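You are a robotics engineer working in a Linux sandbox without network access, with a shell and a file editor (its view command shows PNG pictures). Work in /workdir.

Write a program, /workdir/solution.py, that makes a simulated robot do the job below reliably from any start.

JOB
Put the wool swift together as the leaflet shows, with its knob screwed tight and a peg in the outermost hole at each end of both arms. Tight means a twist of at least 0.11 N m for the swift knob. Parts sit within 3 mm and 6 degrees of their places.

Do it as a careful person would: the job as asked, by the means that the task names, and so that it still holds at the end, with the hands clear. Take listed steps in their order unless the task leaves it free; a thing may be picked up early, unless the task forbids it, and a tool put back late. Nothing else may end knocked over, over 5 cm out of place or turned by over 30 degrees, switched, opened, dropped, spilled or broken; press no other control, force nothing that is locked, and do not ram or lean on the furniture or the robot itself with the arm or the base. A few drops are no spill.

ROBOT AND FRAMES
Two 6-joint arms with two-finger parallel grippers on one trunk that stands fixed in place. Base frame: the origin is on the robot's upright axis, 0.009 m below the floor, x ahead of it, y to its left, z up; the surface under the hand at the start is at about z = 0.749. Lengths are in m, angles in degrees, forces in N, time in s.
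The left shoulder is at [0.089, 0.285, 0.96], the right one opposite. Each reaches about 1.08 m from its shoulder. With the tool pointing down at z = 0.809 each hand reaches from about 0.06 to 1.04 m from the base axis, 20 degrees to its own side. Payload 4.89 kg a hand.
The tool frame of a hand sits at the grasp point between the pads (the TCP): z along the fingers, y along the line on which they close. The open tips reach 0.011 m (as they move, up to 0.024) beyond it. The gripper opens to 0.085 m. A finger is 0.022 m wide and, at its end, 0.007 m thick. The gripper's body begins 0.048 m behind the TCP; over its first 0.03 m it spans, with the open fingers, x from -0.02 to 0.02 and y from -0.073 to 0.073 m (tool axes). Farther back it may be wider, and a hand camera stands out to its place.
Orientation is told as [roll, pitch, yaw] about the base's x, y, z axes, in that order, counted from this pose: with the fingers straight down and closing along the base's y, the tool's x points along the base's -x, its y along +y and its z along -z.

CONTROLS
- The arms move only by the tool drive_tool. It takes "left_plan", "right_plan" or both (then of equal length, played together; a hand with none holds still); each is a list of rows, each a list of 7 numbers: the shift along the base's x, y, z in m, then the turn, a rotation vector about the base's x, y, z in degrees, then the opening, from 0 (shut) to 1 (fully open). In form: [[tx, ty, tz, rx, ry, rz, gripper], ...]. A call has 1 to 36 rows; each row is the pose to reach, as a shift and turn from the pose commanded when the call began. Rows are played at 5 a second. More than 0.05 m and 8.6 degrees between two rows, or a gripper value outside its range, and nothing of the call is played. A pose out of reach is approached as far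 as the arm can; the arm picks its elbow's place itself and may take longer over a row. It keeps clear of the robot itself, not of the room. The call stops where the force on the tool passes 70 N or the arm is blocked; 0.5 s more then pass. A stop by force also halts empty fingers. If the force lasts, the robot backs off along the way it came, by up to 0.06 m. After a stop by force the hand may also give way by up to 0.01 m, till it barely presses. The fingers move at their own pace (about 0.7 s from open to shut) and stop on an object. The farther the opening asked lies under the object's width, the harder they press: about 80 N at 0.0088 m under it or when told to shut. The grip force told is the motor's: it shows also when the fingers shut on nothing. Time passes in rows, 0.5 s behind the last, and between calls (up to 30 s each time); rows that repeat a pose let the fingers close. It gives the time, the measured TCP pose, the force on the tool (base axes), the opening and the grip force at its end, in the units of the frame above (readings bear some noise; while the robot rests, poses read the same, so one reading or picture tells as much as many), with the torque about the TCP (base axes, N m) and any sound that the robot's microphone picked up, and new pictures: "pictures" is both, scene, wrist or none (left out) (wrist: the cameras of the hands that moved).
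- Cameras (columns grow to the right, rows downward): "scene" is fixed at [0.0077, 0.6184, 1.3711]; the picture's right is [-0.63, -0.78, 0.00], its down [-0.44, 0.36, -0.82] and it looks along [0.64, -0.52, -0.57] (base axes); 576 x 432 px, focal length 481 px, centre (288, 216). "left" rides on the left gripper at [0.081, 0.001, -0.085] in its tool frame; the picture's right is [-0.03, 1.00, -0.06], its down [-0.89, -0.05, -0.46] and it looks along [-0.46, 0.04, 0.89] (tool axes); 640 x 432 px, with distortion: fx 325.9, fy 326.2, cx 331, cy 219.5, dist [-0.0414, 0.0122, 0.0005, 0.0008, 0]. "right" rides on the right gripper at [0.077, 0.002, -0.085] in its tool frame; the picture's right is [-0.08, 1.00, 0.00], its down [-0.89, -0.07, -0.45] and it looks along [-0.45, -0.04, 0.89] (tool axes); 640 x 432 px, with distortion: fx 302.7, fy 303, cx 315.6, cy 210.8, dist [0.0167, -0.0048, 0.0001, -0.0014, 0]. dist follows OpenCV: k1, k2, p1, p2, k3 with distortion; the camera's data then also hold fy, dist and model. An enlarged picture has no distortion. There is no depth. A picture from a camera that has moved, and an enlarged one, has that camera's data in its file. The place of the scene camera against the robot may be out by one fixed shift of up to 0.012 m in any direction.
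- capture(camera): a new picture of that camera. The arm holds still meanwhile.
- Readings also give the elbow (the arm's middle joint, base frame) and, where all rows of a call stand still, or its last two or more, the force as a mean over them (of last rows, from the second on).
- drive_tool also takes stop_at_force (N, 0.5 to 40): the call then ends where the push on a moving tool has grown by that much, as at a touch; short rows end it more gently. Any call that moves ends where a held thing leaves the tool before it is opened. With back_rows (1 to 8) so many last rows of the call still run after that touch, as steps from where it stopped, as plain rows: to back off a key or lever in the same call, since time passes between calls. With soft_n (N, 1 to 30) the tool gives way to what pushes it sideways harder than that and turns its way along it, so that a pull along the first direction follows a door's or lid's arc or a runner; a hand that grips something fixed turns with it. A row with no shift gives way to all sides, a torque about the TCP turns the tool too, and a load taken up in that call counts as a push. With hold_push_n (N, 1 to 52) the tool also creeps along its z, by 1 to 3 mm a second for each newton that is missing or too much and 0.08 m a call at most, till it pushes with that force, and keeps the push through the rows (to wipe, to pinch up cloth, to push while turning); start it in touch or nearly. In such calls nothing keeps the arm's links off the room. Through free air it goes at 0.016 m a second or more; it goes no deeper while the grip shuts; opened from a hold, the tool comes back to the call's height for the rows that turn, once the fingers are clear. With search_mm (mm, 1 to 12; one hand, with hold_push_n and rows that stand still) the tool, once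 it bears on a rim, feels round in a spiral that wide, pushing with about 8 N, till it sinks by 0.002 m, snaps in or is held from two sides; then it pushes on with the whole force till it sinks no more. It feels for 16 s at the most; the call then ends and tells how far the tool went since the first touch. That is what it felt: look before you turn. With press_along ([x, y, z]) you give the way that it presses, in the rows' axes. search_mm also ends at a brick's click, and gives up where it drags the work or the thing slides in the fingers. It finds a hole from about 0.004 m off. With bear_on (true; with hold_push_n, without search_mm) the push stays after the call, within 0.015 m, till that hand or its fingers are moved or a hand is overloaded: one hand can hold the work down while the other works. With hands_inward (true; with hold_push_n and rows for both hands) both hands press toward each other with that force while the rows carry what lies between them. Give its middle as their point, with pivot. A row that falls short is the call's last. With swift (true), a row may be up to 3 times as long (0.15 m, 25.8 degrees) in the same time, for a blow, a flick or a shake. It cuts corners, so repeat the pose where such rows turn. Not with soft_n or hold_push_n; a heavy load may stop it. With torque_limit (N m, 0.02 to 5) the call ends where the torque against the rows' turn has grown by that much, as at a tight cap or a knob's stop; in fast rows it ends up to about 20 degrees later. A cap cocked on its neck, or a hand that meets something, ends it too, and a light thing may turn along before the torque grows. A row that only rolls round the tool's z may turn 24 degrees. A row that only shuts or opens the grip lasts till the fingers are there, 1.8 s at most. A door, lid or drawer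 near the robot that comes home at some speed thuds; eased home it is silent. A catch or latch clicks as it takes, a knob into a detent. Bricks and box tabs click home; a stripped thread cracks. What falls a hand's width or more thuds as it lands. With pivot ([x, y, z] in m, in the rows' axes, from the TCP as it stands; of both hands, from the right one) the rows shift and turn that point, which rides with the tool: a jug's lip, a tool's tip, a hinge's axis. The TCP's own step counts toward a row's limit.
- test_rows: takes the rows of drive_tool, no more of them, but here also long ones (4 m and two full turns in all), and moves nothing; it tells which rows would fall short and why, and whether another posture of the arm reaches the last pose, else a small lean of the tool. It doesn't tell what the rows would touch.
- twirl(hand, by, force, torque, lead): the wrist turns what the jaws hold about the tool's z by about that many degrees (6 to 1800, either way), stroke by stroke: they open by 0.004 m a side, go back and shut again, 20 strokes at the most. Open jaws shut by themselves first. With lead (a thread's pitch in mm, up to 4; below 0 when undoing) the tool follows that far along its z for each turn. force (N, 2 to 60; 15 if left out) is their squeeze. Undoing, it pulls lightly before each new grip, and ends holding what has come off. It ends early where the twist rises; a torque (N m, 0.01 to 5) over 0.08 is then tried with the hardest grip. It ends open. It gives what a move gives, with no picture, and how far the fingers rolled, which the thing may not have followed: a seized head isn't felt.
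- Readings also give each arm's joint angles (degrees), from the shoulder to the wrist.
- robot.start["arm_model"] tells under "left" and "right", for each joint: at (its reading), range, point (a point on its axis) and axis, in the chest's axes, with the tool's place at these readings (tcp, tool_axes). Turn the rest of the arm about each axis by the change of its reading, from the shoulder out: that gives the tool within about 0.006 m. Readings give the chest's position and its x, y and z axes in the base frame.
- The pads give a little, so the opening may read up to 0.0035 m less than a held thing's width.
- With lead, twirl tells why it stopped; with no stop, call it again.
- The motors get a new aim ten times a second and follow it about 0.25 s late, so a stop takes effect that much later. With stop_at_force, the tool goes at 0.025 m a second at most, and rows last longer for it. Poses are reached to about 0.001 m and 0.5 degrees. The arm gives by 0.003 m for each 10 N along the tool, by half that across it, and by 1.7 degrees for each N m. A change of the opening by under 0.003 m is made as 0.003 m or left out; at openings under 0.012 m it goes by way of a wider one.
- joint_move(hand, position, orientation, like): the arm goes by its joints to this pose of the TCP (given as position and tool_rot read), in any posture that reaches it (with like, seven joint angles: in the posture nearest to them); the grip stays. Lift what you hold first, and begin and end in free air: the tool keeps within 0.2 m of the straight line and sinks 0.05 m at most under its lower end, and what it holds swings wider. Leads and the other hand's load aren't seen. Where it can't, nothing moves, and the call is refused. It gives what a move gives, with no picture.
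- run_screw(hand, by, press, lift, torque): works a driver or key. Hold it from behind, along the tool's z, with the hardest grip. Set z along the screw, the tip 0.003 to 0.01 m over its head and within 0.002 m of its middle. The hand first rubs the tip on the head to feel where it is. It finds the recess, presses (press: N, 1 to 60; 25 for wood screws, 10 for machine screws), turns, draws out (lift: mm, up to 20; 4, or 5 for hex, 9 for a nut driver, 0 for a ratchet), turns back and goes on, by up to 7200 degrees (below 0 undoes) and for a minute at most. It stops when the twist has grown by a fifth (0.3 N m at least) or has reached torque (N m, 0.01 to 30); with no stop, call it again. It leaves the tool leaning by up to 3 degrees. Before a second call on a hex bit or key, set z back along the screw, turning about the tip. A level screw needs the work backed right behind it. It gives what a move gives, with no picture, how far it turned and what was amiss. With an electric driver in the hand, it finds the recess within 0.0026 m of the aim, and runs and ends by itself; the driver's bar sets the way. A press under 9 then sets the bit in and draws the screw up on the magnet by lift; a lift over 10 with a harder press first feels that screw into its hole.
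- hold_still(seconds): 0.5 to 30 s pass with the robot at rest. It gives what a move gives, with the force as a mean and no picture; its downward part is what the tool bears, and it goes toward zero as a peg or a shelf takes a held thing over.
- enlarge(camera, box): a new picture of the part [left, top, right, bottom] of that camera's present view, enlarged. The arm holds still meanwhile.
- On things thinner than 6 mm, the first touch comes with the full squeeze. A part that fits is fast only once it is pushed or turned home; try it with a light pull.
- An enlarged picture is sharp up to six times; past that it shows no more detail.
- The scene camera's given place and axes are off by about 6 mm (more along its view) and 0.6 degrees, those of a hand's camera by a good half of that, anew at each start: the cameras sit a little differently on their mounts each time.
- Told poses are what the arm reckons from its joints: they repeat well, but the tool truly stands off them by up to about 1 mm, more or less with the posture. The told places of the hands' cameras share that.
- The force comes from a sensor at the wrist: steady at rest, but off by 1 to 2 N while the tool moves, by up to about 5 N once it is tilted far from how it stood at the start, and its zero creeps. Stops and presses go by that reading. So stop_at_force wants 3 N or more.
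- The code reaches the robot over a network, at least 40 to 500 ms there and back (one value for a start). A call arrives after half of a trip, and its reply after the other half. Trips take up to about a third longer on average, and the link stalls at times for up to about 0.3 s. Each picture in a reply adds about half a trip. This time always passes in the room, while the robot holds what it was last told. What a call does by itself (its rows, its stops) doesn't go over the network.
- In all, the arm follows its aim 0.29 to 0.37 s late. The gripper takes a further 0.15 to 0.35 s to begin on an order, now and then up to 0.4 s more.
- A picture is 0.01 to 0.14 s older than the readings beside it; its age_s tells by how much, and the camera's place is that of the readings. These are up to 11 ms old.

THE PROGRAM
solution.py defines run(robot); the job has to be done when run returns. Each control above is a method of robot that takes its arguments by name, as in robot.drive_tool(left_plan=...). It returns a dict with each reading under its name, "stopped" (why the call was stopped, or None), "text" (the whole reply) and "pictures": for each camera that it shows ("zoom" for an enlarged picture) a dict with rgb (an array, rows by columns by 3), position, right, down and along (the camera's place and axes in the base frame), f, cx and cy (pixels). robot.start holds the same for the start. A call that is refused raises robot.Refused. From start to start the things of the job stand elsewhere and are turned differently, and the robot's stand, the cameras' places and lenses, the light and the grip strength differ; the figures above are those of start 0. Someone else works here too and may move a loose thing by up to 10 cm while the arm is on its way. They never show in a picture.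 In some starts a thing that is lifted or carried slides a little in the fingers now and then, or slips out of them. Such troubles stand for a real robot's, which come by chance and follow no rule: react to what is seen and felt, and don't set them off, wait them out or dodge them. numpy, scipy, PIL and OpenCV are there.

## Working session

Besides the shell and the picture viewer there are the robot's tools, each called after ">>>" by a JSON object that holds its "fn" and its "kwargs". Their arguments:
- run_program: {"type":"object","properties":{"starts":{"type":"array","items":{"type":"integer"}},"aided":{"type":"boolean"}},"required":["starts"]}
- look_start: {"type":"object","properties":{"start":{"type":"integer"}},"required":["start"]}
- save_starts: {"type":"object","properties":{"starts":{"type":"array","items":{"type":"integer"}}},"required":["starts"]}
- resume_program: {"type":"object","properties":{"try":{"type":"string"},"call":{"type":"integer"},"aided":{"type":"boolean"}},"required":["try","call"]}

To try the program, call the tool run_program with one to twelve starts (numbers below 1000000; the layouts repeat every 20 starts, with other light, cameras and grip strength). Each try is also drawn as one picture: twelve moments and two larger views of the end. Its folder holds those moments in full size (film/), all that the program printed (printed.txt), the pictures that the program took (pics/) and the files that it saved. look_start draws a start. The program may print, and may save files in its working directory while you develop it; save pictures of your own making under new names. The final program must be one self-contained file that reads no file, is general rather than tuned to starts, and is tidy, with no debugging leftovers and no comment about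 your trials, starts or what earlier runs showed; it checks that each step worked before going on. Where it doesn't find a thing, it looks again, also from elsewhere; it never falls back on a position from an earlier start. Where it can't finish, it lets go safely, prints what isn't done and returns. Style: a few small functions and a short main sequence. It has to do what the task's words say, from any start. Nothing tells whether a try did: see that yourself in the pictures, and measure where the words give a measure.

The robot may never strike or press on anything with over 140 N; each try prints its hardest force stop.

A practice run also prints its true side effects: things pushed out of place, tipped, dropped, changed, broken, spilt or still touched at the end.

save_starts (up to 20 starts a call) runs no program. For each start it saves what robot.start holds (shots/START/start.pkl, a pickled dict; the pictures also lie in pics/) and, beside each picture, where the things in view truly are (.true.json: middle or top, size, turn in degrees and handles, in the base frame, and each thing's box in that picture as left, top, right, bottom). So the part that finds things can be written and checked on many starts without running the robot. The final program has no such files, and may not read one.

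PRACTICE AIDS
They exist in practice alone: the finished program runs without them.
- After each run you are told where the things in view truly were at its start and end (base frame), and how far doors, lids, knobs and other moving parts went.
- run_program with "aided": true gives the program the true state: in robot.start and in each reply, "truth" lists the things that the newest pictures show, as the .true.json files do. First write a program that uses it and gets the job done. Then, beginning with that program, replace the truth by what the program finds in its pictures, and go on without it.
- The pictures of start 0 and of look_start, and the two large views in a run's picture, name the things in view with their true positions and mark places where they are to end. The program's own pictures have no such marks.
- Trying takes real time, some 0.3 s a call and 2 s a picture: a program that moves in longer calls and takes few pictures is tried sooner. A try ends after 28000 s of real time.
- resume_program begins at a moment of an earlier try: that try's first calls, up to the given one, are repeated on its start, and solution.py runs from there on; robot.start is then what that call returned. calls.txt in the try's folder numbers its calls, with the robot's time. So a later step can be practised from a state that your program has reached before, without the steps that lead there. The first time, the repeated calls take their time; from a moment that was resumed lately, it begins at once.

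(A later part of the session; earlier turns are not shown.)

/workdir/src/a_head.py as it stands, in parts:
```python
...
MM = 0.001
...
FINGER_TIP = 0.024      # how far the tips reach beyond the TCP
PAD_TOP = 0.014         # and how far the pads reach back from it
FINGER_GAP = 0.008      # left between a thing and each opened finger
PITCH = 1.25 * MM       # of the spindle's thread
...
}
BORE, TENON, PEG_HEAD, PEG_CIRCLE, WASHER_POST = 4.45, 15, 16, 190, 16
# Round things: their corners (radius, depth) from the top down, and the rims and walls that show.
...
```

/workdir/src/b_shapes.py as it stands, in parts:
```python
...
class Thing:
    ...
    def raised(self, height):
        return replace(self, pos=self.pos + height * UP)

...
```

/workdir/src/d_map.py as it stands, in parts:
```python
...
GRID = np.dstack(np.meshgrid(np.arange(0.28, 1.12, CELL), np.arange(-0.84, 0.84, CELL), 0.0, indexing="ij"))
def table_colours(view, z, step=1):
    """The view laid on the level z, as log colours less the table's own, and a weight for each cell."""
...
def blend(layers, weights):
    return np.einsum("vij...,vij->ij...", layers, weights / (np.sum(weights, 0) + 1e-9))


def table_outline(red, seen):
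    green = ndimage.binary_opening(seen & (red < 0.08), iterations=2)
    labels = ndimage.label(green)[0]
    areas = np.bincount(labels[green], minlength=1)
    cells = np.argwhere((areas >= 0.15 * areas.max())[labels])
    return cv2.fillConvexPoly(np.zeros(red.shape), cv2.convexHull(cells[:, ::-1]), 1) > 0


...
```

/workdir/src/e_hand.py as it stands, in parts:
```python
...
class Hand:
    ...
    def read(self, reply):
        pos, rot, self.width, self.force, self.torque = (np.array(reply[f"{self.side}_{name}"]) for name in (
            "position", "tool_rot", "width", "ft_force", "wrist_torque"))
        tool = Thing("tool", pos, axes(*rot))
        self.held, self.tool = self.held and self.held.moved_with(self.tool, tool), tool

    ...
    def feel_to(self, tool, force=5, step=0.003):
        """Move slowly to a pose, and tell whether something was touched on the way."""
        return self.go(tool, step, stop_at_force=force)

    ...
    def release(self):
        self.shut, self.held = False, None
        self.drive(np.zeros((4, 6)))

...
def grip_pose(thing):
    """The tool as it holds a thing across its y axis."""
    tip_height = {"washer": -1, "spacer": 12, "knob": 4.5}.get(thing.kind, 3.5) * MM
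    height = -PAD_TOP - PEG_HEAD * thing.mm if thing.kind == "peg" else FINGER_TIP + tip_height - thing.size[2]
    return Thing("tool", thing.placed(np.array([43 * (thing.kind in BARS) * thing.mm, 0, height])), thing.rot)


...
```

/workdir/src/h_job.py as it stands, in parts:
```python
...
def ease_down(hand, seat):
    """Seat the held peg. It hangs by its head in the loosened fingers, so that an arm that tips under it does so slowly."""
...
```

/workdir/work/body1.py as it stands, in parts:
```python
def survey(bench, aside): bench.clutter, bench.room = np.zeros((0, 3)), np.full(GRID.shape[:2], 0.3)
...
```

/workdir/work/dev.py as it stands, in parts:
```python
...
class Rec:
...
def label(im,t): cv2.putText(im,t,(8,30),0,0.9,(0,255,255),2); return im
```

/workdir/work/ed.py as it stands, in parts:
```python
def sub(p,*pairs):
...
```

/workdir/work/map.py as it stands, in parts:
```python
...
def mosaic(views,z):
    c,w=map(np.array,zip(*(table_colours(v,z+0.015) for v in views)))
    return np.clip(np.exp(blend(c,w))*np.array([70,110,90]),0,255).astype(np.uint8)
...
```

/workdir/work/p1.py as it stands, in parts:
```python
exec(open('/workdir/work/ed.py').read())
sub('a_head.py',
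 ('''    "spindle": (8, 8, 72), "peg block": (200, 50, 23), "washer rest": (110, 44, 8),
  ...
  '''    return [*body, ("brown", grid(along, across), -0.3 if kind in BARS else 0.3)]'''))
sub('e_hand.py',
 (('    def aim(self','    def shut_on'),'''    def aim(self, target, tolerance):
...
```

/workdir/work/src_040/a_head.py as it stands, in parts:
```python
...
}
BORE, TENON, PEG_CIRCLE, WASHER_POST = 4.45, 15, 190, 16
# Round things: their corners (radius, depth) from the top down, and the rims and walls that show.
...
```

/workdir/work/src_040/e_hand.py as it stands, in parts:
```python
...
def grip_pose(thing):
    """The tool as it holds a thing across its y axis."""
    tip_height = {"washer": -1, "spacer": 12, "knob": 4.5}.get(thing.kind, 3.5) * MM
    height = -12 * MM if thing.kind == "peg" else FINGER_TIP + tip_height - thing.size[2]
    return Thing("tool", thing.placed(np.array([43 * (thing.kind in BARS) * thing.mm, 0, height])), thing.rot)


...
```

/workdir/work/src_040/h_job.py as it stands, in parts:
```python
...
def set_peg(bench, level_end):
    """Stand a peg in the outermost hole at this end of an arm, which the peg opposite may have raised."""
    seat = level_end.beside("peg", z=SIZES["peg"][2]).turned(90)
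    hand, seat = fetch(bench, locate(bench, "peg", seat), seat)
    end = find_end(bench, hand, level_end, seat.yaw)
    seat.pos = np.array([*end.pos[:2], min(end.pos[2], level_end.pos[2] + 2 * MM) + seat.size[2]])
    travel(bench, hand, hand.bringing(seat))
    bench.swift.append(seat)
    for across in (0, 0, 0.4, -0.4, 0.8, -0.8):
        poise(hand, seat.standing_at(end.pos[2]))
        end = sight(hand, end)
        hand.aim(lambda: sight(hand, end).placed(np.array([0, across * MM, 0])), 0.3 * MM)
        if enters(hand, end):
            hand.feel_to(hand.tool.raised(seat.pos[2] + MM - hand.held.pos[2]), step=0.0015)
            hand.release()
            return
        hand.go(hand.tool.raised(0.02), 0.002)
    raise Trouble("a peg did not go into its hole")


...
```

```bash
cd /workdir && cat src/g_zfallen.py src/h_job.py src/z_debug.py; cat build.sh; cat work/ed.py work/resume.py work/body1.py work/map.py
```

```text
# ---------------------------------------------------------------- fallen parts

def find_fallen(bench, hand, spot):
    """The round part that lies at a spot on the map, whichever way up. None if there is none."""
    views = side_views(bench, hand, spot, hand.easy_yaw(spot.pos))
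    part = replace(spot, kind=spot.kind.split()[-1])
    guesses = [resting(bench, part, spot.pos, tilt, spot.yaw + yaw) for tilt in TILTS[part.kind]
               for yaw in range(0, 360, 30 if tilt % 180 and part.kind != "peg" else 180)]
    part, _ = best_fit(views, guesses, shift=(6, 6, max(6, SIZES[part.kind][2] / 8)), turn=np.add((6, 6, 0), yaw_doubt(part)))
    part, support = fit(part, views, shift=(1, 1, 1), turn=np.add((2, 2, 0), yaw_doubt(part)))
    return part if support > 0.48 else None


def leaning_grips(bench, part, lean):
    """The poses in which the tool can hold a fallen part, leaning so far to its camera's side and the part's top."""
    rot = axes(0, -lean, bearing(part.rot[:, 1]) - 90)
    for along in ((25,) if lean else (25, 0, -25)) if part.kind == "peg" else (0,):
        tool = Thing("tool", part.middle + along * part.mm * part.rot[:, 2] + 0.016 * rot[:, 2], rot)
        yield tool.raised(max(0, bench.level + 2.5 * MM - gripper_bulk(tool, part)[:, 2].min()))


def take_fallen(bench, hand, part, lean):
    """Grip a fallen part across its axis. The finger tips may come down on what it lies on."""
    part = part.pitched()
    tool = min(leaning_grips(bench, part, lean), key=partial(awkwardness(bench, part), hand, part))
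    tippy = [thing.bulk() for thing in bench.swift if thing.kind in (*ARMS, "peg")]
    if tippy and cKDTree(np.concatenate(tippy)).query(gripper_bulk(tool, part)[:-12])[0].min() < 0.005:
        raise Trouble(f"the fallen {part.kind} lies too close to the swift")
    hand.opening = part.size[1] + 2 * FINGER_GAP
    travel(bench, hand, tool)
    descend(hand, tool.raised(0.012))
    if hand.feel_to(tool):
        hand.go(hand.tool.raised(0.004))
    hand.shut_on(part)
    bench.taken_from = hand.held


def tip_over(bench, hand, tilt):
    """Lay the held part down at an open place with this tilt, and see how it has come to rest."""
    cost, place = awkwardness(bench, None), open_place(bench, hand)
    goal = min((resting(bench, hand.held, place, tilt, yaw) for yaw in range(0, 360, 15)), key=lambda pose: sum(
        cost(hand, pose, tool) for tool in (hand.bringing(pose), *leaning_grips(bench, pose, LEAN))))
    travel(bench, hand, hand.bringing(goal))
    hand.feel_to(hand.bringing(goal), step=0.005)
    hand.release()
    return find_fallen(bench, hand, Thing(f"fallen {goal.kind}", goal.middle, hand.tool.upright().rot, goal.scale))


def put_in_block(bench, hand):
    """Stand the held peg in a hole at one end of the block."""
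    cost, block = awkwardness(bench, None), bench.lying("peg block")[0]

    def seats_in(end):
        return [end.beside("peg", z=SIZES["peg"][2]).turned(angle) for angle in range(0, 360, 15)]

    def rating(seat):
        return cost(hand, seat, hand.bringing(seat))
    end = min((block.turned(angle).beside("block end", 75) for angle in (0, 180)),
              key=lambda end: min(map(rating, seats_in(end))))
    end = measure(side_views(bench, hand, end, hand.easy_yaw(end.pos)), end, shift=(6, 6, 1), turn=(0, 0, 2))
    set_down(bench, hand, min(seats_in(end), key=rating))
    return identify(bench, bench.loose[-1])


def stand_up(bench, hand, part):
    """Get a fallen part upright. The hand can lean only one way where it lies, so it is moved to an open place."""
    kind = part.kind
    for lean in (0, LEAN, LEAN, LEAN):
        if part and part.tilt > 6:
            take_fallen(bench, hand, part, lean)
            if kind != "peg":
                part = tip_over(bench, hand, max(0, part.tilt - lean - (90 - LEAN)))
            else:
                part = put_in_block(bench, hand) if lean else tip_over(bench, hand, 90)
    if not part or part.tilt > 6:
        raise Trouble(f"the fallen {kind} could not be stood up")
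    bench.forget(part)
    bench.loose.append(part.upright())
    return bench.loose[-1]


def recover(bench, kind):
    """Look for a part of this kind that has fallen over, and stand it up."""
    for _ in range(3 * (kind in TILTS)):
        spot = bench.find(f"fallen {kind}")
        hand = plan_grip(bench, spot, bench.lying("peg block")[0] if kind == "peg" else None)[0]
        if part := find_fallen(bench, hand, spot):
            return stand_up(bench, hand, part)
        bench.mistaken.append(spot)
    raise Trouble(f"no {kind} was seen")

# ---------------------------------------------------------------- the job

def seesaw(bench, thing, way):
    """The poses of a thing on an arm's end as a peg's weight tips that end down (1) or up (-1)."""
    hub = bench.swift[STACK.index("lower arm")]
    axis = way * heading(bearing(thing.pos - hub.pos) + 90)
    return [thing.moved_with(hub, replace(hub, rot=spin(angle * axis) @ hub.rot)) for angle in (0, 1.6, 3.2)]


def inspect(bench, seat, hand):
    """The part that sits on this seat, as measured in close-ups from one side or, failing that, another."""
    poses, sway = (seesaw(bench, seat, 1), 8) if seat.kind == "peg" else ([seat], 3)
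    for yaw in (seat.yaw, hand.easy_yaw(seat.pos) + 60):
        part, support = best_fit(side_views(bench, hand, seat, yaw), poses, shift=(sway, sway, 2), turn=yaw_doubt(seat))
        if support > 0.35 and any(abs(part.pos[2] - pose.pos[2]) < 3 * MM for pose in poses):
            return part
    raise Trouble(f"the {seat.kind} does not sit in its place")


def set_up_foot(bench):
    """Stand the spindle foot where there is room for the whole swift."""
    locate(bench, "lower arm")
    foot = locate(bench, "spindle foot")
    site = choose_site(bench, foot)
    clear_way(bench, site, site)
    if not np.allclose(site.placed(np.eye(3)), foot.placed(np.eye(3))):
        hand, site = fetch(bench, foot, site)
        put(bench, hand, site, bench.level + 0.003)
        hand.release()
        foot = inspect(bench, site, hand)
    bench.forget(foot)
    bench.swift.append(foot)


def next_seat(bench):
    seat = seats(bench.swift[0])[len(bench.swift)]
    if seat.kind == "knob":
        return seat.standing_at(bench.spindle.pos[2] - 4 * MM)
    return replace(seat, rot=bench.swift[-1].turned(90).rot) if seat.kind == "upper arm" else seat


def wound_back(hand, knob):
    """The knob, turned so that the hand on it has a whole stroke ahead."""
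    return knob.turned(hand.easy_yaw(knob.pos) + 162 - knob.yaw)


def stroke(hand):
    """Turn the held knob as far as the wrist goes, and tell whether it is tight. The push keeps the feet still."""
    resisted = any(hand.swing(-157.5, hand.held.pos, 4.5, hold_push_n=20, torque_limit=0.08) for _ in range(2))
    for _ in range(8 * resisted):
        if hand.torque[2] < TIGHT:
            hand.swing(-3, hand.held.pos, 0.8, hold_push_n=20)
    tight = hand.torque[2] >= TIGHT
    hand.drive(np.zeros((5, 6)), hold_push_n=2)
    return tight


def add_part(bench):
    """Put the next part of the stack on the spindle."""
    seat = next_seat(bench)
    part = locate(bench, seat.kind, seat)
    clear_way(bench, seat, bench.swift[0])
    hand, seat = fetch(bench, part, seat)
    if seat.kind == "knob":
        seat = wound_back(hand, seat)
    tip = measure(side_views(bench, hand, bench.spindle, seat.yaw), bench.spindle, shift=(3, 3, 0.7))
    seat = seat.moved_with(bench.spindle, tip)
    bench.shift_swift(bench.spindle, tip)
    put(bench, hand, seat, tip.pos[2])
    if seat.kind == "knob" and hand.held:
        stroke(hand)
    hand.release()
    bench.swift.append(inspect(bench, seat, hand))


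def tighten(bench):
    """Screw the knob down stroke by stroke."""
    hand, knob, _ = plan_grip(bench, bench.swift[-1])
    knob = wound_back(hand, reach_round(bench, hand, knob))
    for _ in range(12):
        hand.go(grip_pose(knob))
        hand.shut_on(knob)
        tight = stroke(hand)
        knob = replace(knob, pos=hand.held.pos * (1, 1, 0) + (knob.pos[2] - PITCH * 315 / 360) * UP)
        hand.release()
        if tight:
            break
    else:
        raise Trouble("the knob did not come tight")
    bench.swift[-1] = inspect(bench, seats(bench.swift[0])[-1], hand)
    bench.tight = True


def find_end(bench, hand, level_end, yaw):
    """An arm's end as it is now. Its height comes from two clear looks along the arm, between which it may swing."""
    looks = []
    for side in (-1, 1, 2, -2):
        view = side_view(bench, hand, level_end, yaw, side)
        end, support = best_fit([view], seesaw(bench, level_end, -1), shift=(4, 15, 1), turn=(0, 0, 5))
        if support > 0.6 and all(span(view.eye - eye) > 0.05 for eye, _ in looks):
            looks.append((view.eye, end.pos))
        if len(looks) == 2:
            ways = np.column_stack([eye - hole for eye, hole in looks] + [end.rot[:, 1]])
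            hole = end.pos + ways[:, 1] * np.linalg.solve(ways, looks[0][1] - end.pos)[1]
            slope = np.degrees((hole - level_end.pos)[2] / (PEG_CIRCLE * end.mm))
            return replace(end, pos=hole, rot=axes(0, -slope, end.yaw))
    raise Trouble("an arm's end was not seen where it should be")


def sight(hand, end):
    """Measure the held peg's tip and the arm's end under it in one picture."""
    views = [hand.look(end.raised(0.02))]
    hand.held = measure(views, hand.held, shift=(0.5, 0.5, 0))
    return measure(views, end, shift=(1.5, 2, 1), turn=(0, 0, 0.5))


def enters(hand, end, depth):
    """Sink the held peg's tip and tell whether it is in the hole. On the rim it tips the arm with hardly any force."""
    hand.feel_to(hand.tool.raised(end.pos[2] - depth - hand.held.base[2]), step=0.0015)
    seen, _ = best_fit([hand.look(end.raised(0.02))], (end, end.raised(-depth)), shift=(0.3, 0.3, 3))
    return seen.pos[2] > end.pos[2] - 0.45 * depth


def ease_down(hand, seat):
    """Seat the held peg. It hangs by its head in the loosened fingers, so that an arm that tips under it does so slowly."""
    hand.feel_to(hand.tool.raised(seat.pos[2] + 3 * MM - hand.held.pos[2]), step=0.0015)
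    wide, hand.opening = hand.opening, 15 * seat.mm
    hand.release()
    hand.feel_to(hand.tool.raised(-0.012), step=0.0006)
    hand.opening = wide
    hand.release()


def set_peg(bench, level_end):
    """Stand a peg in the outermost hole at this end of an arm, which the peg opposite may have raised."""
    seat = level_end.beside("peg", z=SIZES["peg"][2]).turned(90)
    hand, seat = fetch(bench, locate(bench, "peg", seat), seat)
    bench.swift.append(seat)
    for across in (0, 0, 0.4, -0.4, 0.8, -0.8):
        end = find_end(bench, hand, level_end, seat.yaw)
        seat.pos = np.array([*end.pos[:2], min(end.pos[2], level_end.pos[2] + 2 * MM) + seat.size[2]])
        travel(bench, hand, hand.bringing(seat))
        poise(hand, seat.standing_at(end.pos[2]))
        end = sight(hand, end)
        hand.aim(lambda: sight(hand, end).placed(np.array([0, across * MM, 0])), 0.3 * MM)
        if enters(hand, end, 3.5 * MM) and enters(hand, end, 9 * MM):
            ease_down(hand, seat)
            return
        hand.go(hand.tool.raised(0.02), 0.002)
    raise Trouble("a peg did not go into its hole")


def empty_ends(bench):
    """The ends of the arms that have no peg. Pegs that were set earlier are looked at again."""
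    for peg in bench.swift[len(STACK):]:
        try:
            inspect(bench, peg, plan_grip(bench, peg)[0])
        except Trouble:
            bench.swift.remove(peg)
    ends = [end for arm in bench.swift[::-1] if arm.kind in ARMS for end in arm_ends(arm)]
    return [end for end in ends if all(peg.distance(end.pos) > 0.05 for peg in bench.swift[len(STACK):])]


def assemble(bench):
    """Do whatever is left of the job."""
    if not bench.swift:
        set_up_foot(bench)
    while len(bench.swift) < len(STACK):
        add_part(bench)
    if not bench.tight:
        tighten(bench)
    while ends := empty_ends(bench):
        for end in ends:
            set_peg(bench, end)


def run(robot):
    bench = Bench(robot)
    for aside in (0, 0.04, -0.04, 0.02, -0.02, 0.06, -0.06, 0):
        try:
            survey(bench, aside)
            assemble(bench)
            break
        except (Trouble, robot.Refused) as trouble:
            print(f"Trouble: {trouble}.")
            let_go(bench)
    else:
        steps = [f"fit the {kind}" for kind in STACK[len(bench.swift):]] + ["tighten the knob"] * (not bench.tight)
        print("Not done:", *steps, "set all four pegs", sep="\n- ")
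    for hand in bench.hands:
        hand.park()
    for hand in bench.hands:
        hand.go(hand.first_tool)


# ================================================================ development only
import pickle, time, traceback
np.set_printoptions(precision=4, suppress=True, linewidth=200)
_log = open("log.txt", "w"); _rec = {"fits": [], "surveys": []}
def log(*a): print(*a, file=_log, flush=True)
def _meta(v): return ({k: x for k, x in v.picture.items() if k != "rgb"}, v.mount.copy(), len(v.rgb))
def _t(t): return (t.kind, t.pos.copy(), t.rot.copy(), t.scale)
_fit = fit
def fit(thing, views, *a, **kw):
    kw.update(zip(("shift", "turn", "scale"), a))
    t, q = _fit(thing, views, **kw)
    log("  FIT %d %s n=%d q=%.2f" % (len(_rec["fits"]), thing.kind, len(views), q), t.pos, "d", np.round(thing.local(t.pos) * 1000, 1),
        "r", np.round(Rotation.from_matrix(thing.rot.T @ t.rot).as_rotvec(degrees=True), 1), "yaw %.1f s %.3f" % (t.yaw, t.scale))
    _rec["fits"].append((_t(thing), [_meta(v) for v in views], kw, _t(t), q, traceback.extract_stack()[-2].name))
    return t, q
_drive = Hand.drive
def _logged_drive(self, rows, **kw):
    try: return _drive(self, rows, **kw)
    finally:
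        r = self.reply
        log("%4d %6.1f %s n=%d" % (self.robot.calls, r["time_s"], self.side[0], len(rows)), self.tool.pos, r[self.side + "_tool_rot"], "w%.1f" % (self.width * 1000), "F", self.force, "Tz", self.torque[2],
            {k: v for k, v in kw.items() if k != "pivot"} or "", (r["stopped"] or "")[:110])
Hand.drive = _logged_drive
_read = Hand.read
def _kept_read(self, reply): self.reply = reply; _read(self, reply)
Hand.read = _kept_read
_map_init = TableMap.__init__
def _kept_map(self, views, z): _rec["surveys"].append(([_meta(v) for v in views], z)); _map_init(self, views, z)
TableMap.__init__ = _kept_map
_find = TableMap.find
def _logged_find(self, kind, *a):
    t = _find(self, kind, *a); log("  MAP", kind, t.pos, "yaw %.0f score %.2f" % (t.yaw, self.score)); return t
TableMap.find = _logged_find
_calibrate = calibrate
def calibrate(hand, hole):
    p = _calibrate(hand, hole); log("CAL", hand.side, hand.mount, p.pos, p.scale); return p
class _Counted:
    def __init__(self, robot): self.r, self.calls, self.start, self.Refused = robot, 0, robot.start, robot.Refused
    def __getattr__(self, name):
        def call(**kw):
            self.calls += 1
            r = getattr(self.r, name)(**kw)
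            for t in r.get("truth") or []:
                line = (t["name"], t["centre"], t["yaw"], t["tilt"], t["foot_top_z"])
                if str(line) not in _truths: _truths.add(str(line)); log("      TRUTH", *line)
            for k in r:
                if "sound" in k or "heard" in k: log("   SOUND", r[k]); print(self.calls, "sound", r[k])
            return r
        return call
_truths = set()
def _traced(name):
    f = globals()[name]
    def g(bench, *a, **kw):
        log("==", name, *[getattr(x, "kind", getattr(x, "side", x)) for x in a], "call", bench.hands[0].robot.calls)
        if name in ("add_part", "set_peg", "straighten_arms"):
            _rec.setdefault("states", {})[bench.hands[0].robot.calls] = (name, bench.level, bench.scale, [h.mount.copy() for h in bench.hands], [_t(t) for t in bench.swift], [_t(t) for t in bench.loose])
        try: return f(bench, *a, **kw)
        except Trouble as t: log("!! TROUBLE in", name, t); raise
    globals()[name] = g
for _n in "survey locate fetch set_down put tighten inspect check_pegs set_peg add_part let_go set_up_foot stand_up take_fallen tip_over put_in_block find_fallen".split():
    if _n in globals(): _traced(_n)
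_run = run
def run(robot):
    t0 = time.time(); robot = _Counted(robot)
    try: _run(robot)
    except Exception as e: print("CRASH", repr(e)[:300], [(f.name, f.lineno) for f in traceback.extract_tb(e.__traceback__)][1:]); log(traceback.format_exc())
    finally:
        pickle.dump(_rec, open("rec.pkl", "wb")); print("calls", robot.calls, "real %.0f s" % (time.time() - t0), "cpu %.0f" % time.process_time())
cd /workdir; cat src/[a-y]_*.py src/z_debug.py > solution.py; python -c "import ast;ast.parse(open('solution.py').read())"; wc -l solution.py
def sub(p,*pairs):
    p='/workdir/src/'+p; s=open(p).read()
    for a,b in pairs:
        if isinstance(a,tuple):
            i=s.index(a[0]); j=s.index(a[1],i) if a[1] else len(s); s=s[:i]+b+s[j:]
        else:
            assert s.count(a)==1,(p,a,s.count(a)); s=s.replace(a,b)
    open(p,'w').write(s)
"""usage: resume.py RUN CALL BODYFILE -> solution.py that restores the bench state and runs BODY(bench)"""
import sys,pickle,glob,os,numpy as np
st=pickle.load(open('/workdir/runs/%s/rec.pkl'%sys.argv[1],'rb'))['states']
print(list(st)); name,level,scale,mounts,swift,loose=st[int(sys.argv[2])]
T=lambda ts:[(k,p.tolist(),r.tolist(),float(s)) for k,p,r,s in ts]
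os.system('sh /workdir/build.sh')
open('/workdir/solution.py','a').write('''
_bench_init = Bench.__init__
def _restored(self, robot):
    _bench_init(self, robot)
    self.level, self.scale = %r, %r
    for hand, mount in zip(self.hands, %r): hand.mount[:] = mount
    self.swift, self.loose = ([Thing(k, np.array(p), np.array(r), s) for k, p, r, s in ts] for ts in (%r, %r))
    self.tight = len(self.swift) >= len(STACK)
Bench.__init__ = _restored
_counted_init = _Counted.__init__
def _resumed(self, robot):
    _counted_init(self, robot)
    self.start = {**robot.start, "pictures": {s: robot.capture(camera=s)["pictures"][s] for s in ("left", "right")}}
    self.start.setdefault("arm_model", %r)
_Counted.__init__ = _resumed
'''%(float(level),float(scale),[m.tolist() for m in mounts],T(swift),T(loose),
  {s:{"point":np.array(pickle.load(open(glob.glob('/workdir/shots/*/start.pkl')[0],'rb'))["arm_model"][s]["point"]).tolist()} for s in ("left","right")})+(open(sys.argv[3]).read() if len(sys.argv)>3 else ''))
def survey(bench, aside): bench.clutter, bench.room = np.zeros((0, 3)), np.full(GRID.shape[:2], 0.3)
def tell(hand):
    T = hand.reply.get("truth") or []
    a = next((t for t in T if t["name"] == "swift arm" and t["tilt"] > 90), None); p = next((t for t in T if t["name"] == "swift peg" and t["centre"][0] < 0.8), None)
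    return "%s/%s p%s z%s tool%.4f w%.1f F%.1f" % (a and a["yaw"], a and 180 - a["tilt"], p and p["tilt"], p and p["centre"][2], hand.tool.pos[2], hand.width * 1000, hand.force[2])
def ease_down(hand, seat):
    hand.feel_to(hand.tool.raised(seat.pos[2] + 3 * MM - hand.held.pos[2]), step=0.0015); print(tell(hand))
    wide, hand.opening = hand.opening, 15 * seat.mm
    hand.release()
    for i in range(8):
        out = [tell(hand)]
        hand.feel_to(hand.tool.raised(-0.006), step=0.0006); out.append(tell(hand))
        hand.feel_to(hand.tool.raised(-0.006), step=0.0006); out.append(tell(hand))
        hand.opening = wide; hand.release(); hand.release(); out.append(tell(hand))
        print(*out, sep=" | ")
        for hand.opening in (0.025, 0.0215, 0.0185, 15 * seat.mm): hand.release()
        hand.feel_to(hand.tool.raised(0.012), step=0.0006)
def assemble(bench):
    set_peg(bench, empty_ends(bench)[0]); raise SystemError
exec(open('/workdir/work/dev.py').read())
def mosaic(views,z):
    c,w=map(np.array,zip(*(table_colours(v,z+0.015) for v in views)))
    return np.clip(np.exp(blend(c,w))*np.array([70,110,90]),0,255).astype(np.uint8)
def draw(im,t,col=(255,0,255),k=2):
    c=t.placed(np.array([(-1,-1,0),(1,-1,0),(1,1,0),(-1,1,0)])*t.size/2)
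    cv2.polylines(im,[np.rint(((c-GRID[0,0])/CELL+0.5)[:,1::-1]*k).astype(np.int32)],True,col,1)
if __name__=='__main__':
    r=Rec(sys.argv[1]); ims=[]
    for i in map(int,sys.argv[2:]):
        views,z=r.survey(i); ims.append(cv2.resize(mosaic(views,z),None,fx=1.5,fy=1.5)[::-1,::-1])
    Image.fromarray(np.vstack(ims)).save('/workdir/work/o.png')
```

```bash
cd /workdir && grep -n "MAP\|==\|TROUBLE" runs/041_start101/log.txt | head -80; python work/map.py 041_start101 1 2
```

```text
1:== survey 0 call 0
18:  MAP lower arm [0.5206 0.277  0.7672] yaw 91 score 1.28
19:  MAP upper arm [0.6166 0.219  0.7672] yaw 90 score 1.28
60:  MAP lower arm [0.526  0.2791 0.7624] yaw 91 score 1.21
61:  MAP upper arm [0.622  0.2191 0.7624] yaw 90 score 1.21
62:  MAP spindle foot [ 0.5395 -0.125   0.7667] yaw 100 score 1.15
63:  MAP cross foot [0.7104 0.1849 0.7667] yaw 101 score 1.09
64:  MAP peg block [ 0.7977 -0.0898  0.7699] yaw 102 score 1.08
65:  MAP washer [0.703  0.438  0.7507] yaw -2 score 0.80
66:  MAP washer [0.725  0.498  0.7507] yaw -4 score 0.78
67:  MAP spacer [ 0.636  -0.172   0.7816] yaw -4 score 0.99
68:  MAP knob [0.6788 0.588  0.7688] yaw -4 score 0.86
69:== set_up_foot call 64
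70:== locate lower arm call 64
80:== locate spindle foot call 73
99:== fetch cross foot cross foot call 91
105:== set_down right cross foot call 96
106:== put right cross foot 0.7493322089372169 call 96
121:== fetch spindle foot spindle foot call 107
129:== put left spindle foot 0.7484091000184444 call 114
143:== inspect spindle foot left call 124
148:== add_part call 129
149:== locate cross foot cross foot call 129
159:== fetch spacer spacer call 139
165:== set_down right spacer call 144
166:== put right spacer 0.7496072152163329 call 144
181:== fetch cross foot cross foot call 155
186:!! TROUBLE in fetch the cross foot was not seen where it should be
187:!! TROUBLE in add_part the cross foot was not seen where it should be
188:== let_go call 159
191:== survey 0.04 call 161
208:  MAP lower arm [0.5259 0.2791 0.7624] yaw 91 score 1.20
209:  MAP upper arm [0.622  0.2191 0.7624] yaw 90 score 1.21
210:  MAP spindle foot [ 0.6008 -0.2339  0.7667] yaw 131 score 1.21
211:  MAP cross foot [ 0.7841 -0.06    0.7667] yaw 102 score 0.55
212:  MAP peg block [ 0.8365 -0.0779  0.7699] yaw 105 score 0.62
213:  MAP washer [0.703  0.438  0.7507] yaw 4 score 0.73
214:  MAP washer [0.725  0.498  0.7507] yaw -2 score 0.72
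215:  MAP spacer [ 0.62   -0.096   0.7816] yaw 3 score 0.97
216:  MAP knob [0.6791 0.588  0.7688] yaw -3 score 0.85
217:== set_up_foot call 189
218:== locate lower arm call 189
228:== locate spindle foot call 198
238:== fetch spacer spacer call 208
244:== set_down right spacer call 213
245:== put right spacer 0.7493313545700413 call 213
260:== fetch spindle foot spindle foot call 224
267:== put right spindle foot 0.7484091000184444 call 230
283:== inspect spindle foot right call 242
288:== add_part call 247
289:== locate cross foot cross foot call 247
295:!! TROUBLE in locate no cross foot was seen
296:!! TROUBLE in add_part no cross foot was seen
297:== let_go call 252
300:== survey -0.04 call 254
316:  MAP lower arm [0.526  0.2791 0.7624] yaw 91 score 1.23
317:  MAP upper arm [0.622  0.2191 0.7624] yaw 90 score 1.22
318:  MAP spindle foot [ 0.6628 -0.1779  0.7667] yaw 122 score 1.15
319:  MAP cross foot [ 0.9538 -0.0557  0.7667] yaw 13 score 0.47
320:  MAP peg block [ 0.7963 -0.0853  0.7699] yaw 102 score 1.17
321:  MAP washer [0.703  0.438  0.7507] yaw -4 score 0.77
322:  MAP washer [0.725  0.498  0.7507] yaw 4 score 0.73
323:  MAP spacer [ 0.528  -0.024   0.7816] yaw 3 score 0.93
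324:  MAP knob [0.6791 0.588  0.7688] yaw -2 score 0.89
325:== set_up_foot call 281
326:== locate lower arm call 281
336:== locate spindle foot call 290
343:== fetch spindle foot spindle foot call 296
349:== put right spindle foot 0.7484091000184444 call 301
362:== inspect spindle foot right call 310
367:== add_part call 315
368:== locate cross foot cross foot call 315
377:!! TROUBLE in locate no cross foot was seen
378:!! TROUBLE in add_part no cross foot was seen
379:== let_go call 323
382:== survey 0.02 call 325
399:  MAP lower arm [0.5259 0.2791 0.7624] yaw 91 score 1.21
400:  MAP upper arm [0.622  0.2191 0.7624] yaw 90 score 1.23
401:  MAP spindle foot [ 0.6326 -0.1928  0.7667] yaw 126 score 1.21
402:  MAP cross foot [ 0.7842 -0.0609  0.7667] yaw 102 score 0.62
```

View /workdir/work/o.png

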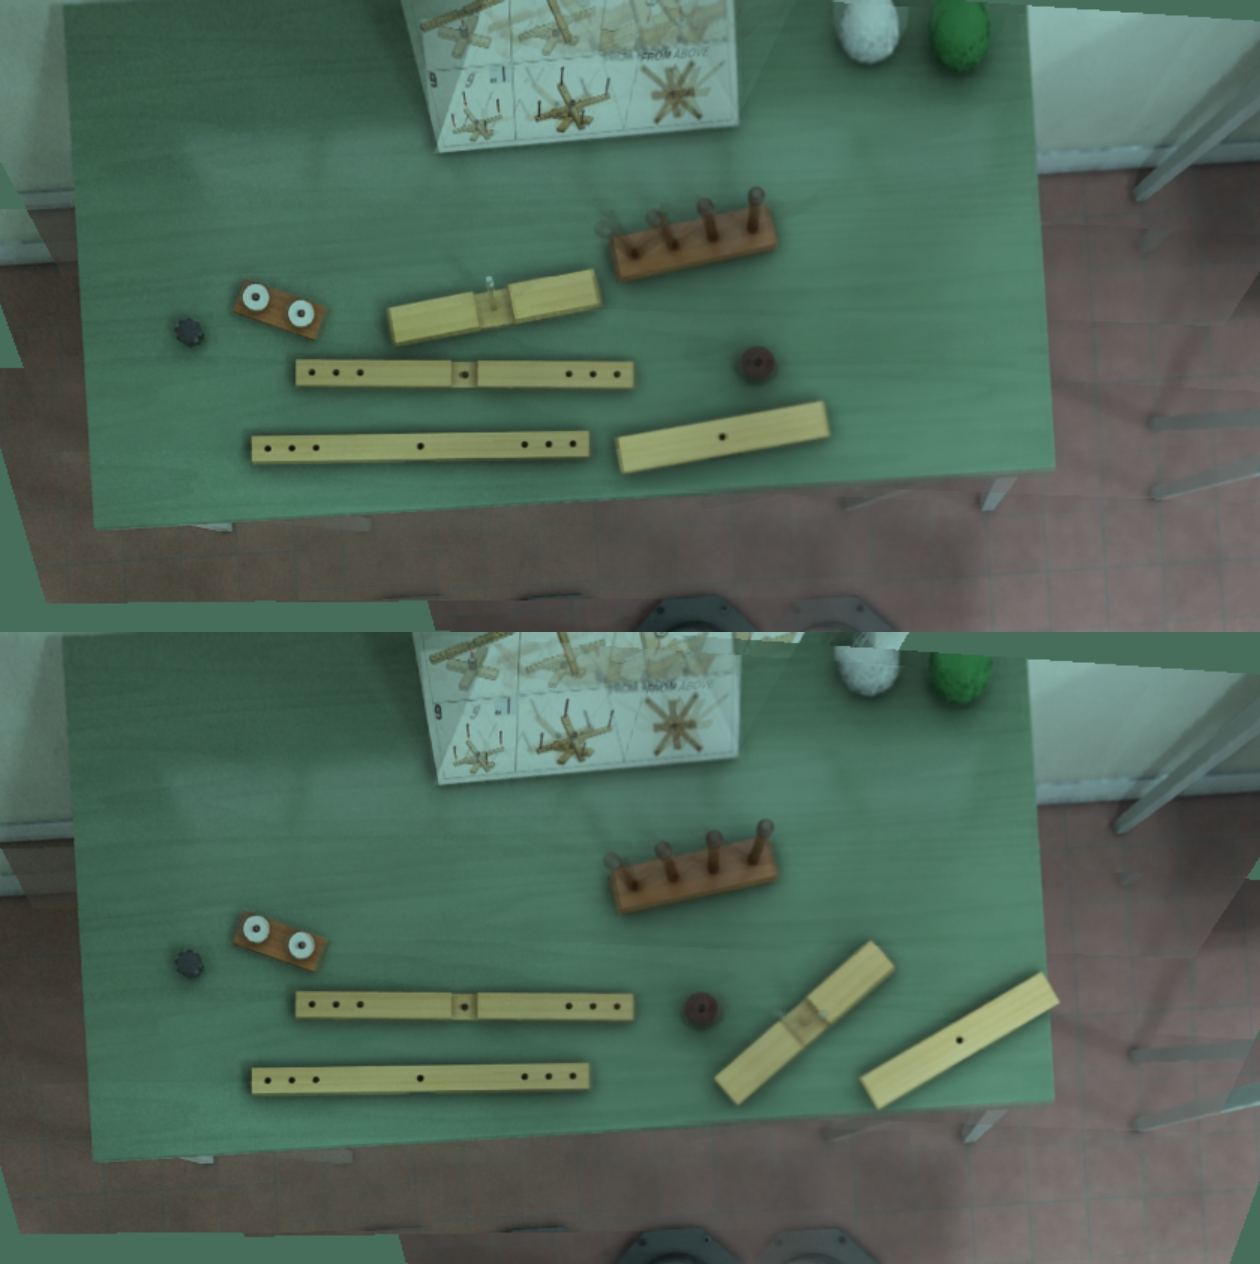

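```bash
cd /workdir && cat work/dev.py; ls runs | tail -80 | tr '\n' ' '; nproc
```

```text
import json,glob,os,sys,pickle,time
from PIL import Image
for f in sorted(glob.glob('/workdir/src/[a-y]_*.py')): exec(compile(open(f).read(),f,'exec'))
np.set_printoptions(precision=4,suppress=True,linewidth=160)
def load(path,mount=None):
    p=json.load(open(path[:-4]+'.json')); p={k:(np.array(v) if isinstance(v,list) else v) for k,v in p.items()}
    p['rgb']=np.array(Image.open(path).convert('RGB')); return View(p,np.zeros(6) if mount is None else mount)
def overlay(view,*things,gain=1):
    im=np.clip(255*(view.rgb/255.)**(1/gain),0,255).astype(np.uint8).copy()
    for t,c in zip(things,[(255,255,0),(255,0,255),(0,255,255)]):
        for p in outline(t,view)[0]: cv2.circle(im,tuple(int(round(x*8)) for x in p),9,c,-1,cv2.LINE_AA,3)
    return im
def sheet(ims,name,cols=3,w=640):
    ims=[cv2.resize(i,(w,w*435//640),interpolation=cv2.INTER_AREA) for i in ims]
    while len(ims)%cols: ims.append(ims[0]*0)
    Image.fromarray(np.vstack([np.hstack(ims[i:i+cols]) for i in range(0,len(ims),cols)])).save('/workdir/work/'+name+'.png')
class Rec:
    def __init__(s,run):
        s.run=glob.glob('/workdir/runs/'+run)[0] if not run.startswith('/') else run
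        s.r=pickle.load(open(s.run+'/rec.pkl','rb')); s.idx={}
        for f in sorted(glob.glob(s.run+'/pics/*.json')):
            if f.endswith('true.json'): continue
            j=json.load(open(f)); s.idx[s.key(j)]=f[:-5]+'.png'
    def key(s,j): return tuple(np.round([*j['position'],*j['along'],j['cx'],j['cy'],j.get('age_s',0)],4))
    def view(s,m):
        v=load(s.idx[s.key(m[0])],m[1].copy()); v.rgb=v.rgb[:m[2]]; return v
    def fit(s,i):
        g,vs,kw,t,q,who=s.r['fits'][i]; return Thing(*g),[s.view(m) for m in vs],kw,Thing(*t),q
    def survey(s,i=-1):
        vs,z=s.r['surveys'][i]; return [s.view(m) for m in vs],z
def label(im,t): cv2.putText(im,t,(8,30),0,0.9,(0,255,255),2); return im
033_start5050 033_start5058 033_start5067 033_start5068 033_start5074 033_start5090 033_start5099 034_start0 034_start1 034_start2 034_start5074 035_start1 035_start2 035_start3 036_start46 036_start5001 036_start5002 036_start5003 036_start5005 036_start5009 036_start5011 036_start5012 036_start5024 036_start5036 036_start5058 036_start5074 037_start5000 037_start5001 037_start5002 037_start5003 037_start5004 037_start5005 037_start5006 037_start5007 038_start5000 038_start5001 038_start5002 038_start5003 038_start5004 038_start5005 038_start5006 038_start5007 039_start5001 039_start5002 039_start5003 039_start5004 039_start5005 039_start5006 039_start5007 039_start5008 040_start5001 040_start5002 040_start5012 040_start5013 040_start5014 040_start5015 040_start5016 040_start5019 040_start5020 040_start5024 040_start5036 040_start5058 041_start100 041_start101 041_start102 041_start103 041_start104 041_start105 041_start106 041_start107 041_start108 041_start109 041_start110 041_start111 042_start107 043_start107 044_start107 045_start107 046_start107 047_start107 2
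```

```bash
cd /workdir && cp -r src work/src_047 && python - <<'E'
exec(open('/workdir/work/ed.py').read())
sub('a_head.py',("PAD_TOP = 0.014         # and how far the pads reach back from it\n",""),
 ("BORE, TENON, PEG_HEAD, PEG_CIRCLE, WASHER_POST = 4.45, 15, 16, 190, 16","BORE, TENON, PEG_CIRCLE, WASHER_POST = 4.45, 15, 190, 16"))
sub('e_hand.py',("-PAD_TOP - PEG_HEAD * thing.mm","-12 * MM"))
sub('h_job.py',(("def ease_down","def set_peg"),""),
 ("            ease_down(hand, seat)\n","            hand.feel_to(hand.tool.raised(seat.pos[2] + MM - hand.held.pos[2]), step=0.0015)\n            hand.release()\n"))
E
cat > work/outl.py <<'E'
exec(open('/workdir/work/map.py').read().split("if __name__")[0])
ims=[]
for run,i in [('041_start%d'%s,-1) for s in range(100,112)]+[('041_start101',2)]+[('040_start%d'%s,-1) for s in (5012,5013,5014,5015,5016,5019,5058)]:
    views,z=Rec(run).survey(i)
    c,w=map(np.array,zip(*(table_colours(v,z+0.015) for v in views))); m=blend(c,w)
    hull=table_outline(m[...,0]-m[...,1],w.any(0))
    box=cv2.boxPoints(cv2.minAreaRect(np.argwhere(hull)[:,::-1].astype(np.int32)))
    im=mosaic(views,z).copy()
    cv2.drawContours(im,cv2.findContours(hull.astype(np.uint8),0,2)[0],-1,(255,255,0),2)
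    cv2.polylines(im,[np.rint(box).astype(np.int32)],True,(255,0,255),2)
    ims.append(cv2.resize(im[::-1,::-1],None,fx=.5,fy=.5,interpolation=cv2.INTER_AREA))
Image.fromarray(np.vstack([np.hstack(ims[i:i+4]) for i in range(0,20,4)])).save('/workdir/work/o.png')
E
python work/outl.py
```

```text
(no output)
```

View /workdir/work/o.png

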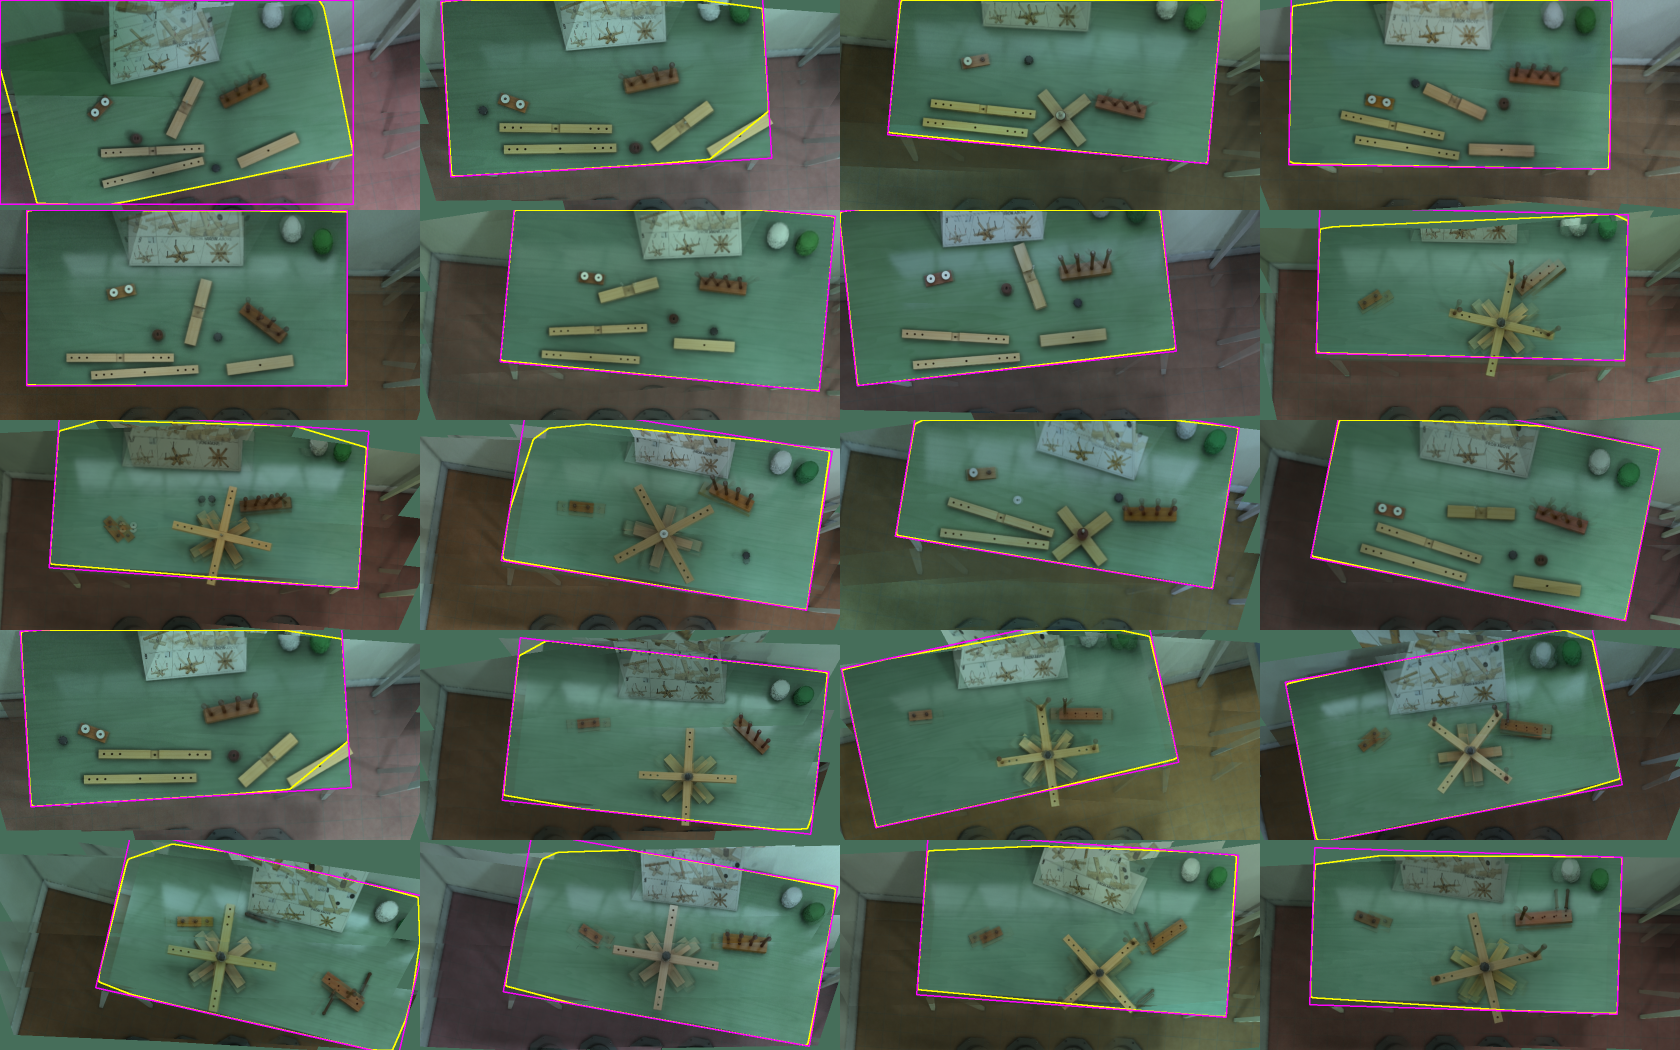

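```bash
cd /workdir && cat > work/outl.py <<'E'
exec(open('/workdir/work/map.py').read().split("if __name__")[0])
def table_outline2(red, seen):
    green = ndimage.binary_opening(seen & (red < 0.08), iterations=2)
    labels = ndimage.label(ndimage.maximum_filter(green, len(red) // 10))[0] * green
    areas = np.bincount(labels[green], minlength=1)
    cells = np.argwhere((areas >= 0.15 * areas.max())[labels])
    return cv2.fillConvexPoly(np.zeros(red.shape), cv2.convexHull(cells[:, ::-1]), 1) > 0
n=0
for run in sorted(glob.glob('/workdir/runs/0[34]*')):
    try: r=Rec(run)
    except Exception as e: continue
    for i,(vs,z) in enumerate(r.r['surveys'][:4]):
        if i==0 or z>0.79: continue
        try: views,z=r.survey(i)
        except Exception: continue
        c,w=map(np.array,zip(*(table_colours(v,z+0.015) for v in views))); m=blend(c,w)
        a=table_outline(m[...,0]-m[...,1],w.any(0)); b=table_outline2(m[...,0]-m[...,1],w.any(0)); n+=1
        if (a!=b).sum()>30: print(run,i,(a!=b).sum(),GRID[a!=b].mean(0),flush=True)
print(n)
E
timeout 550 python work/outl.py
```

```text
/workdir/runs/033_start5017 1 4683 [1.0975 0.5412 0.    ]
/workdir/runs/033_start5050 1 67 [ 1.1169 -0.0826  0.    ]
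/workdir/runs/033_start5067 2 12010 [0.5115 0.1854 0.    ]
/workdir/runs/033_start5067 3 11864 [0.511  0.1721 0.    ]
/workdir/runs/033_start5068 2 2191 [ 0.5078 -0.5565  0.    ]
/workdir/runs/040_start5036 2 41 [ 0.7491 -0.8388  0.    ]
/workdir/runs/040_start5036 3 98 [ 1.0723 -0.1904  0.    ]
/workdir/runs/041_start101 2 5732 [ 0.5509 -0.4753  0.    ]
/workdir/runs/041_start101 3 5644 [ 0.55   -0.4775  0.    ]
124
```

```bash
cd /workdir && cat > work/outl2.py <<'E'
exec(open('/workdir/work/outl.py').read().split("n=0")[0])
ims=[]
for run,i in [('033_start5017',1),('033_start5067',2),('033_start5068',2),('041_start101',2)]:
    views,z=Rec(run).survey(i)
    c,w=map(np.array,zip(*(table_colours(v,z+0.015) for v in views))); m=blend(c,w)
    im=mosaic(views,z).copy()
    for f,col in ((table_outline,(255,255,0)),(table_outline2,(255,0,255))):
        cv2.drawContours(im,cv2.findContours(f(m[...,0]-m[...,1],w.any(0)).astype(np.uint8),0,2)[0],-1,col,1)
    ims.append(im[::-1,::-1])
Image.fromarray(np.vstack([np.hstack(ims[i:i+2]) for i in range(0,4,2)])).save('/workdir/work/o.png')
E
python work/outl2.py
```

```text
(no output)
```

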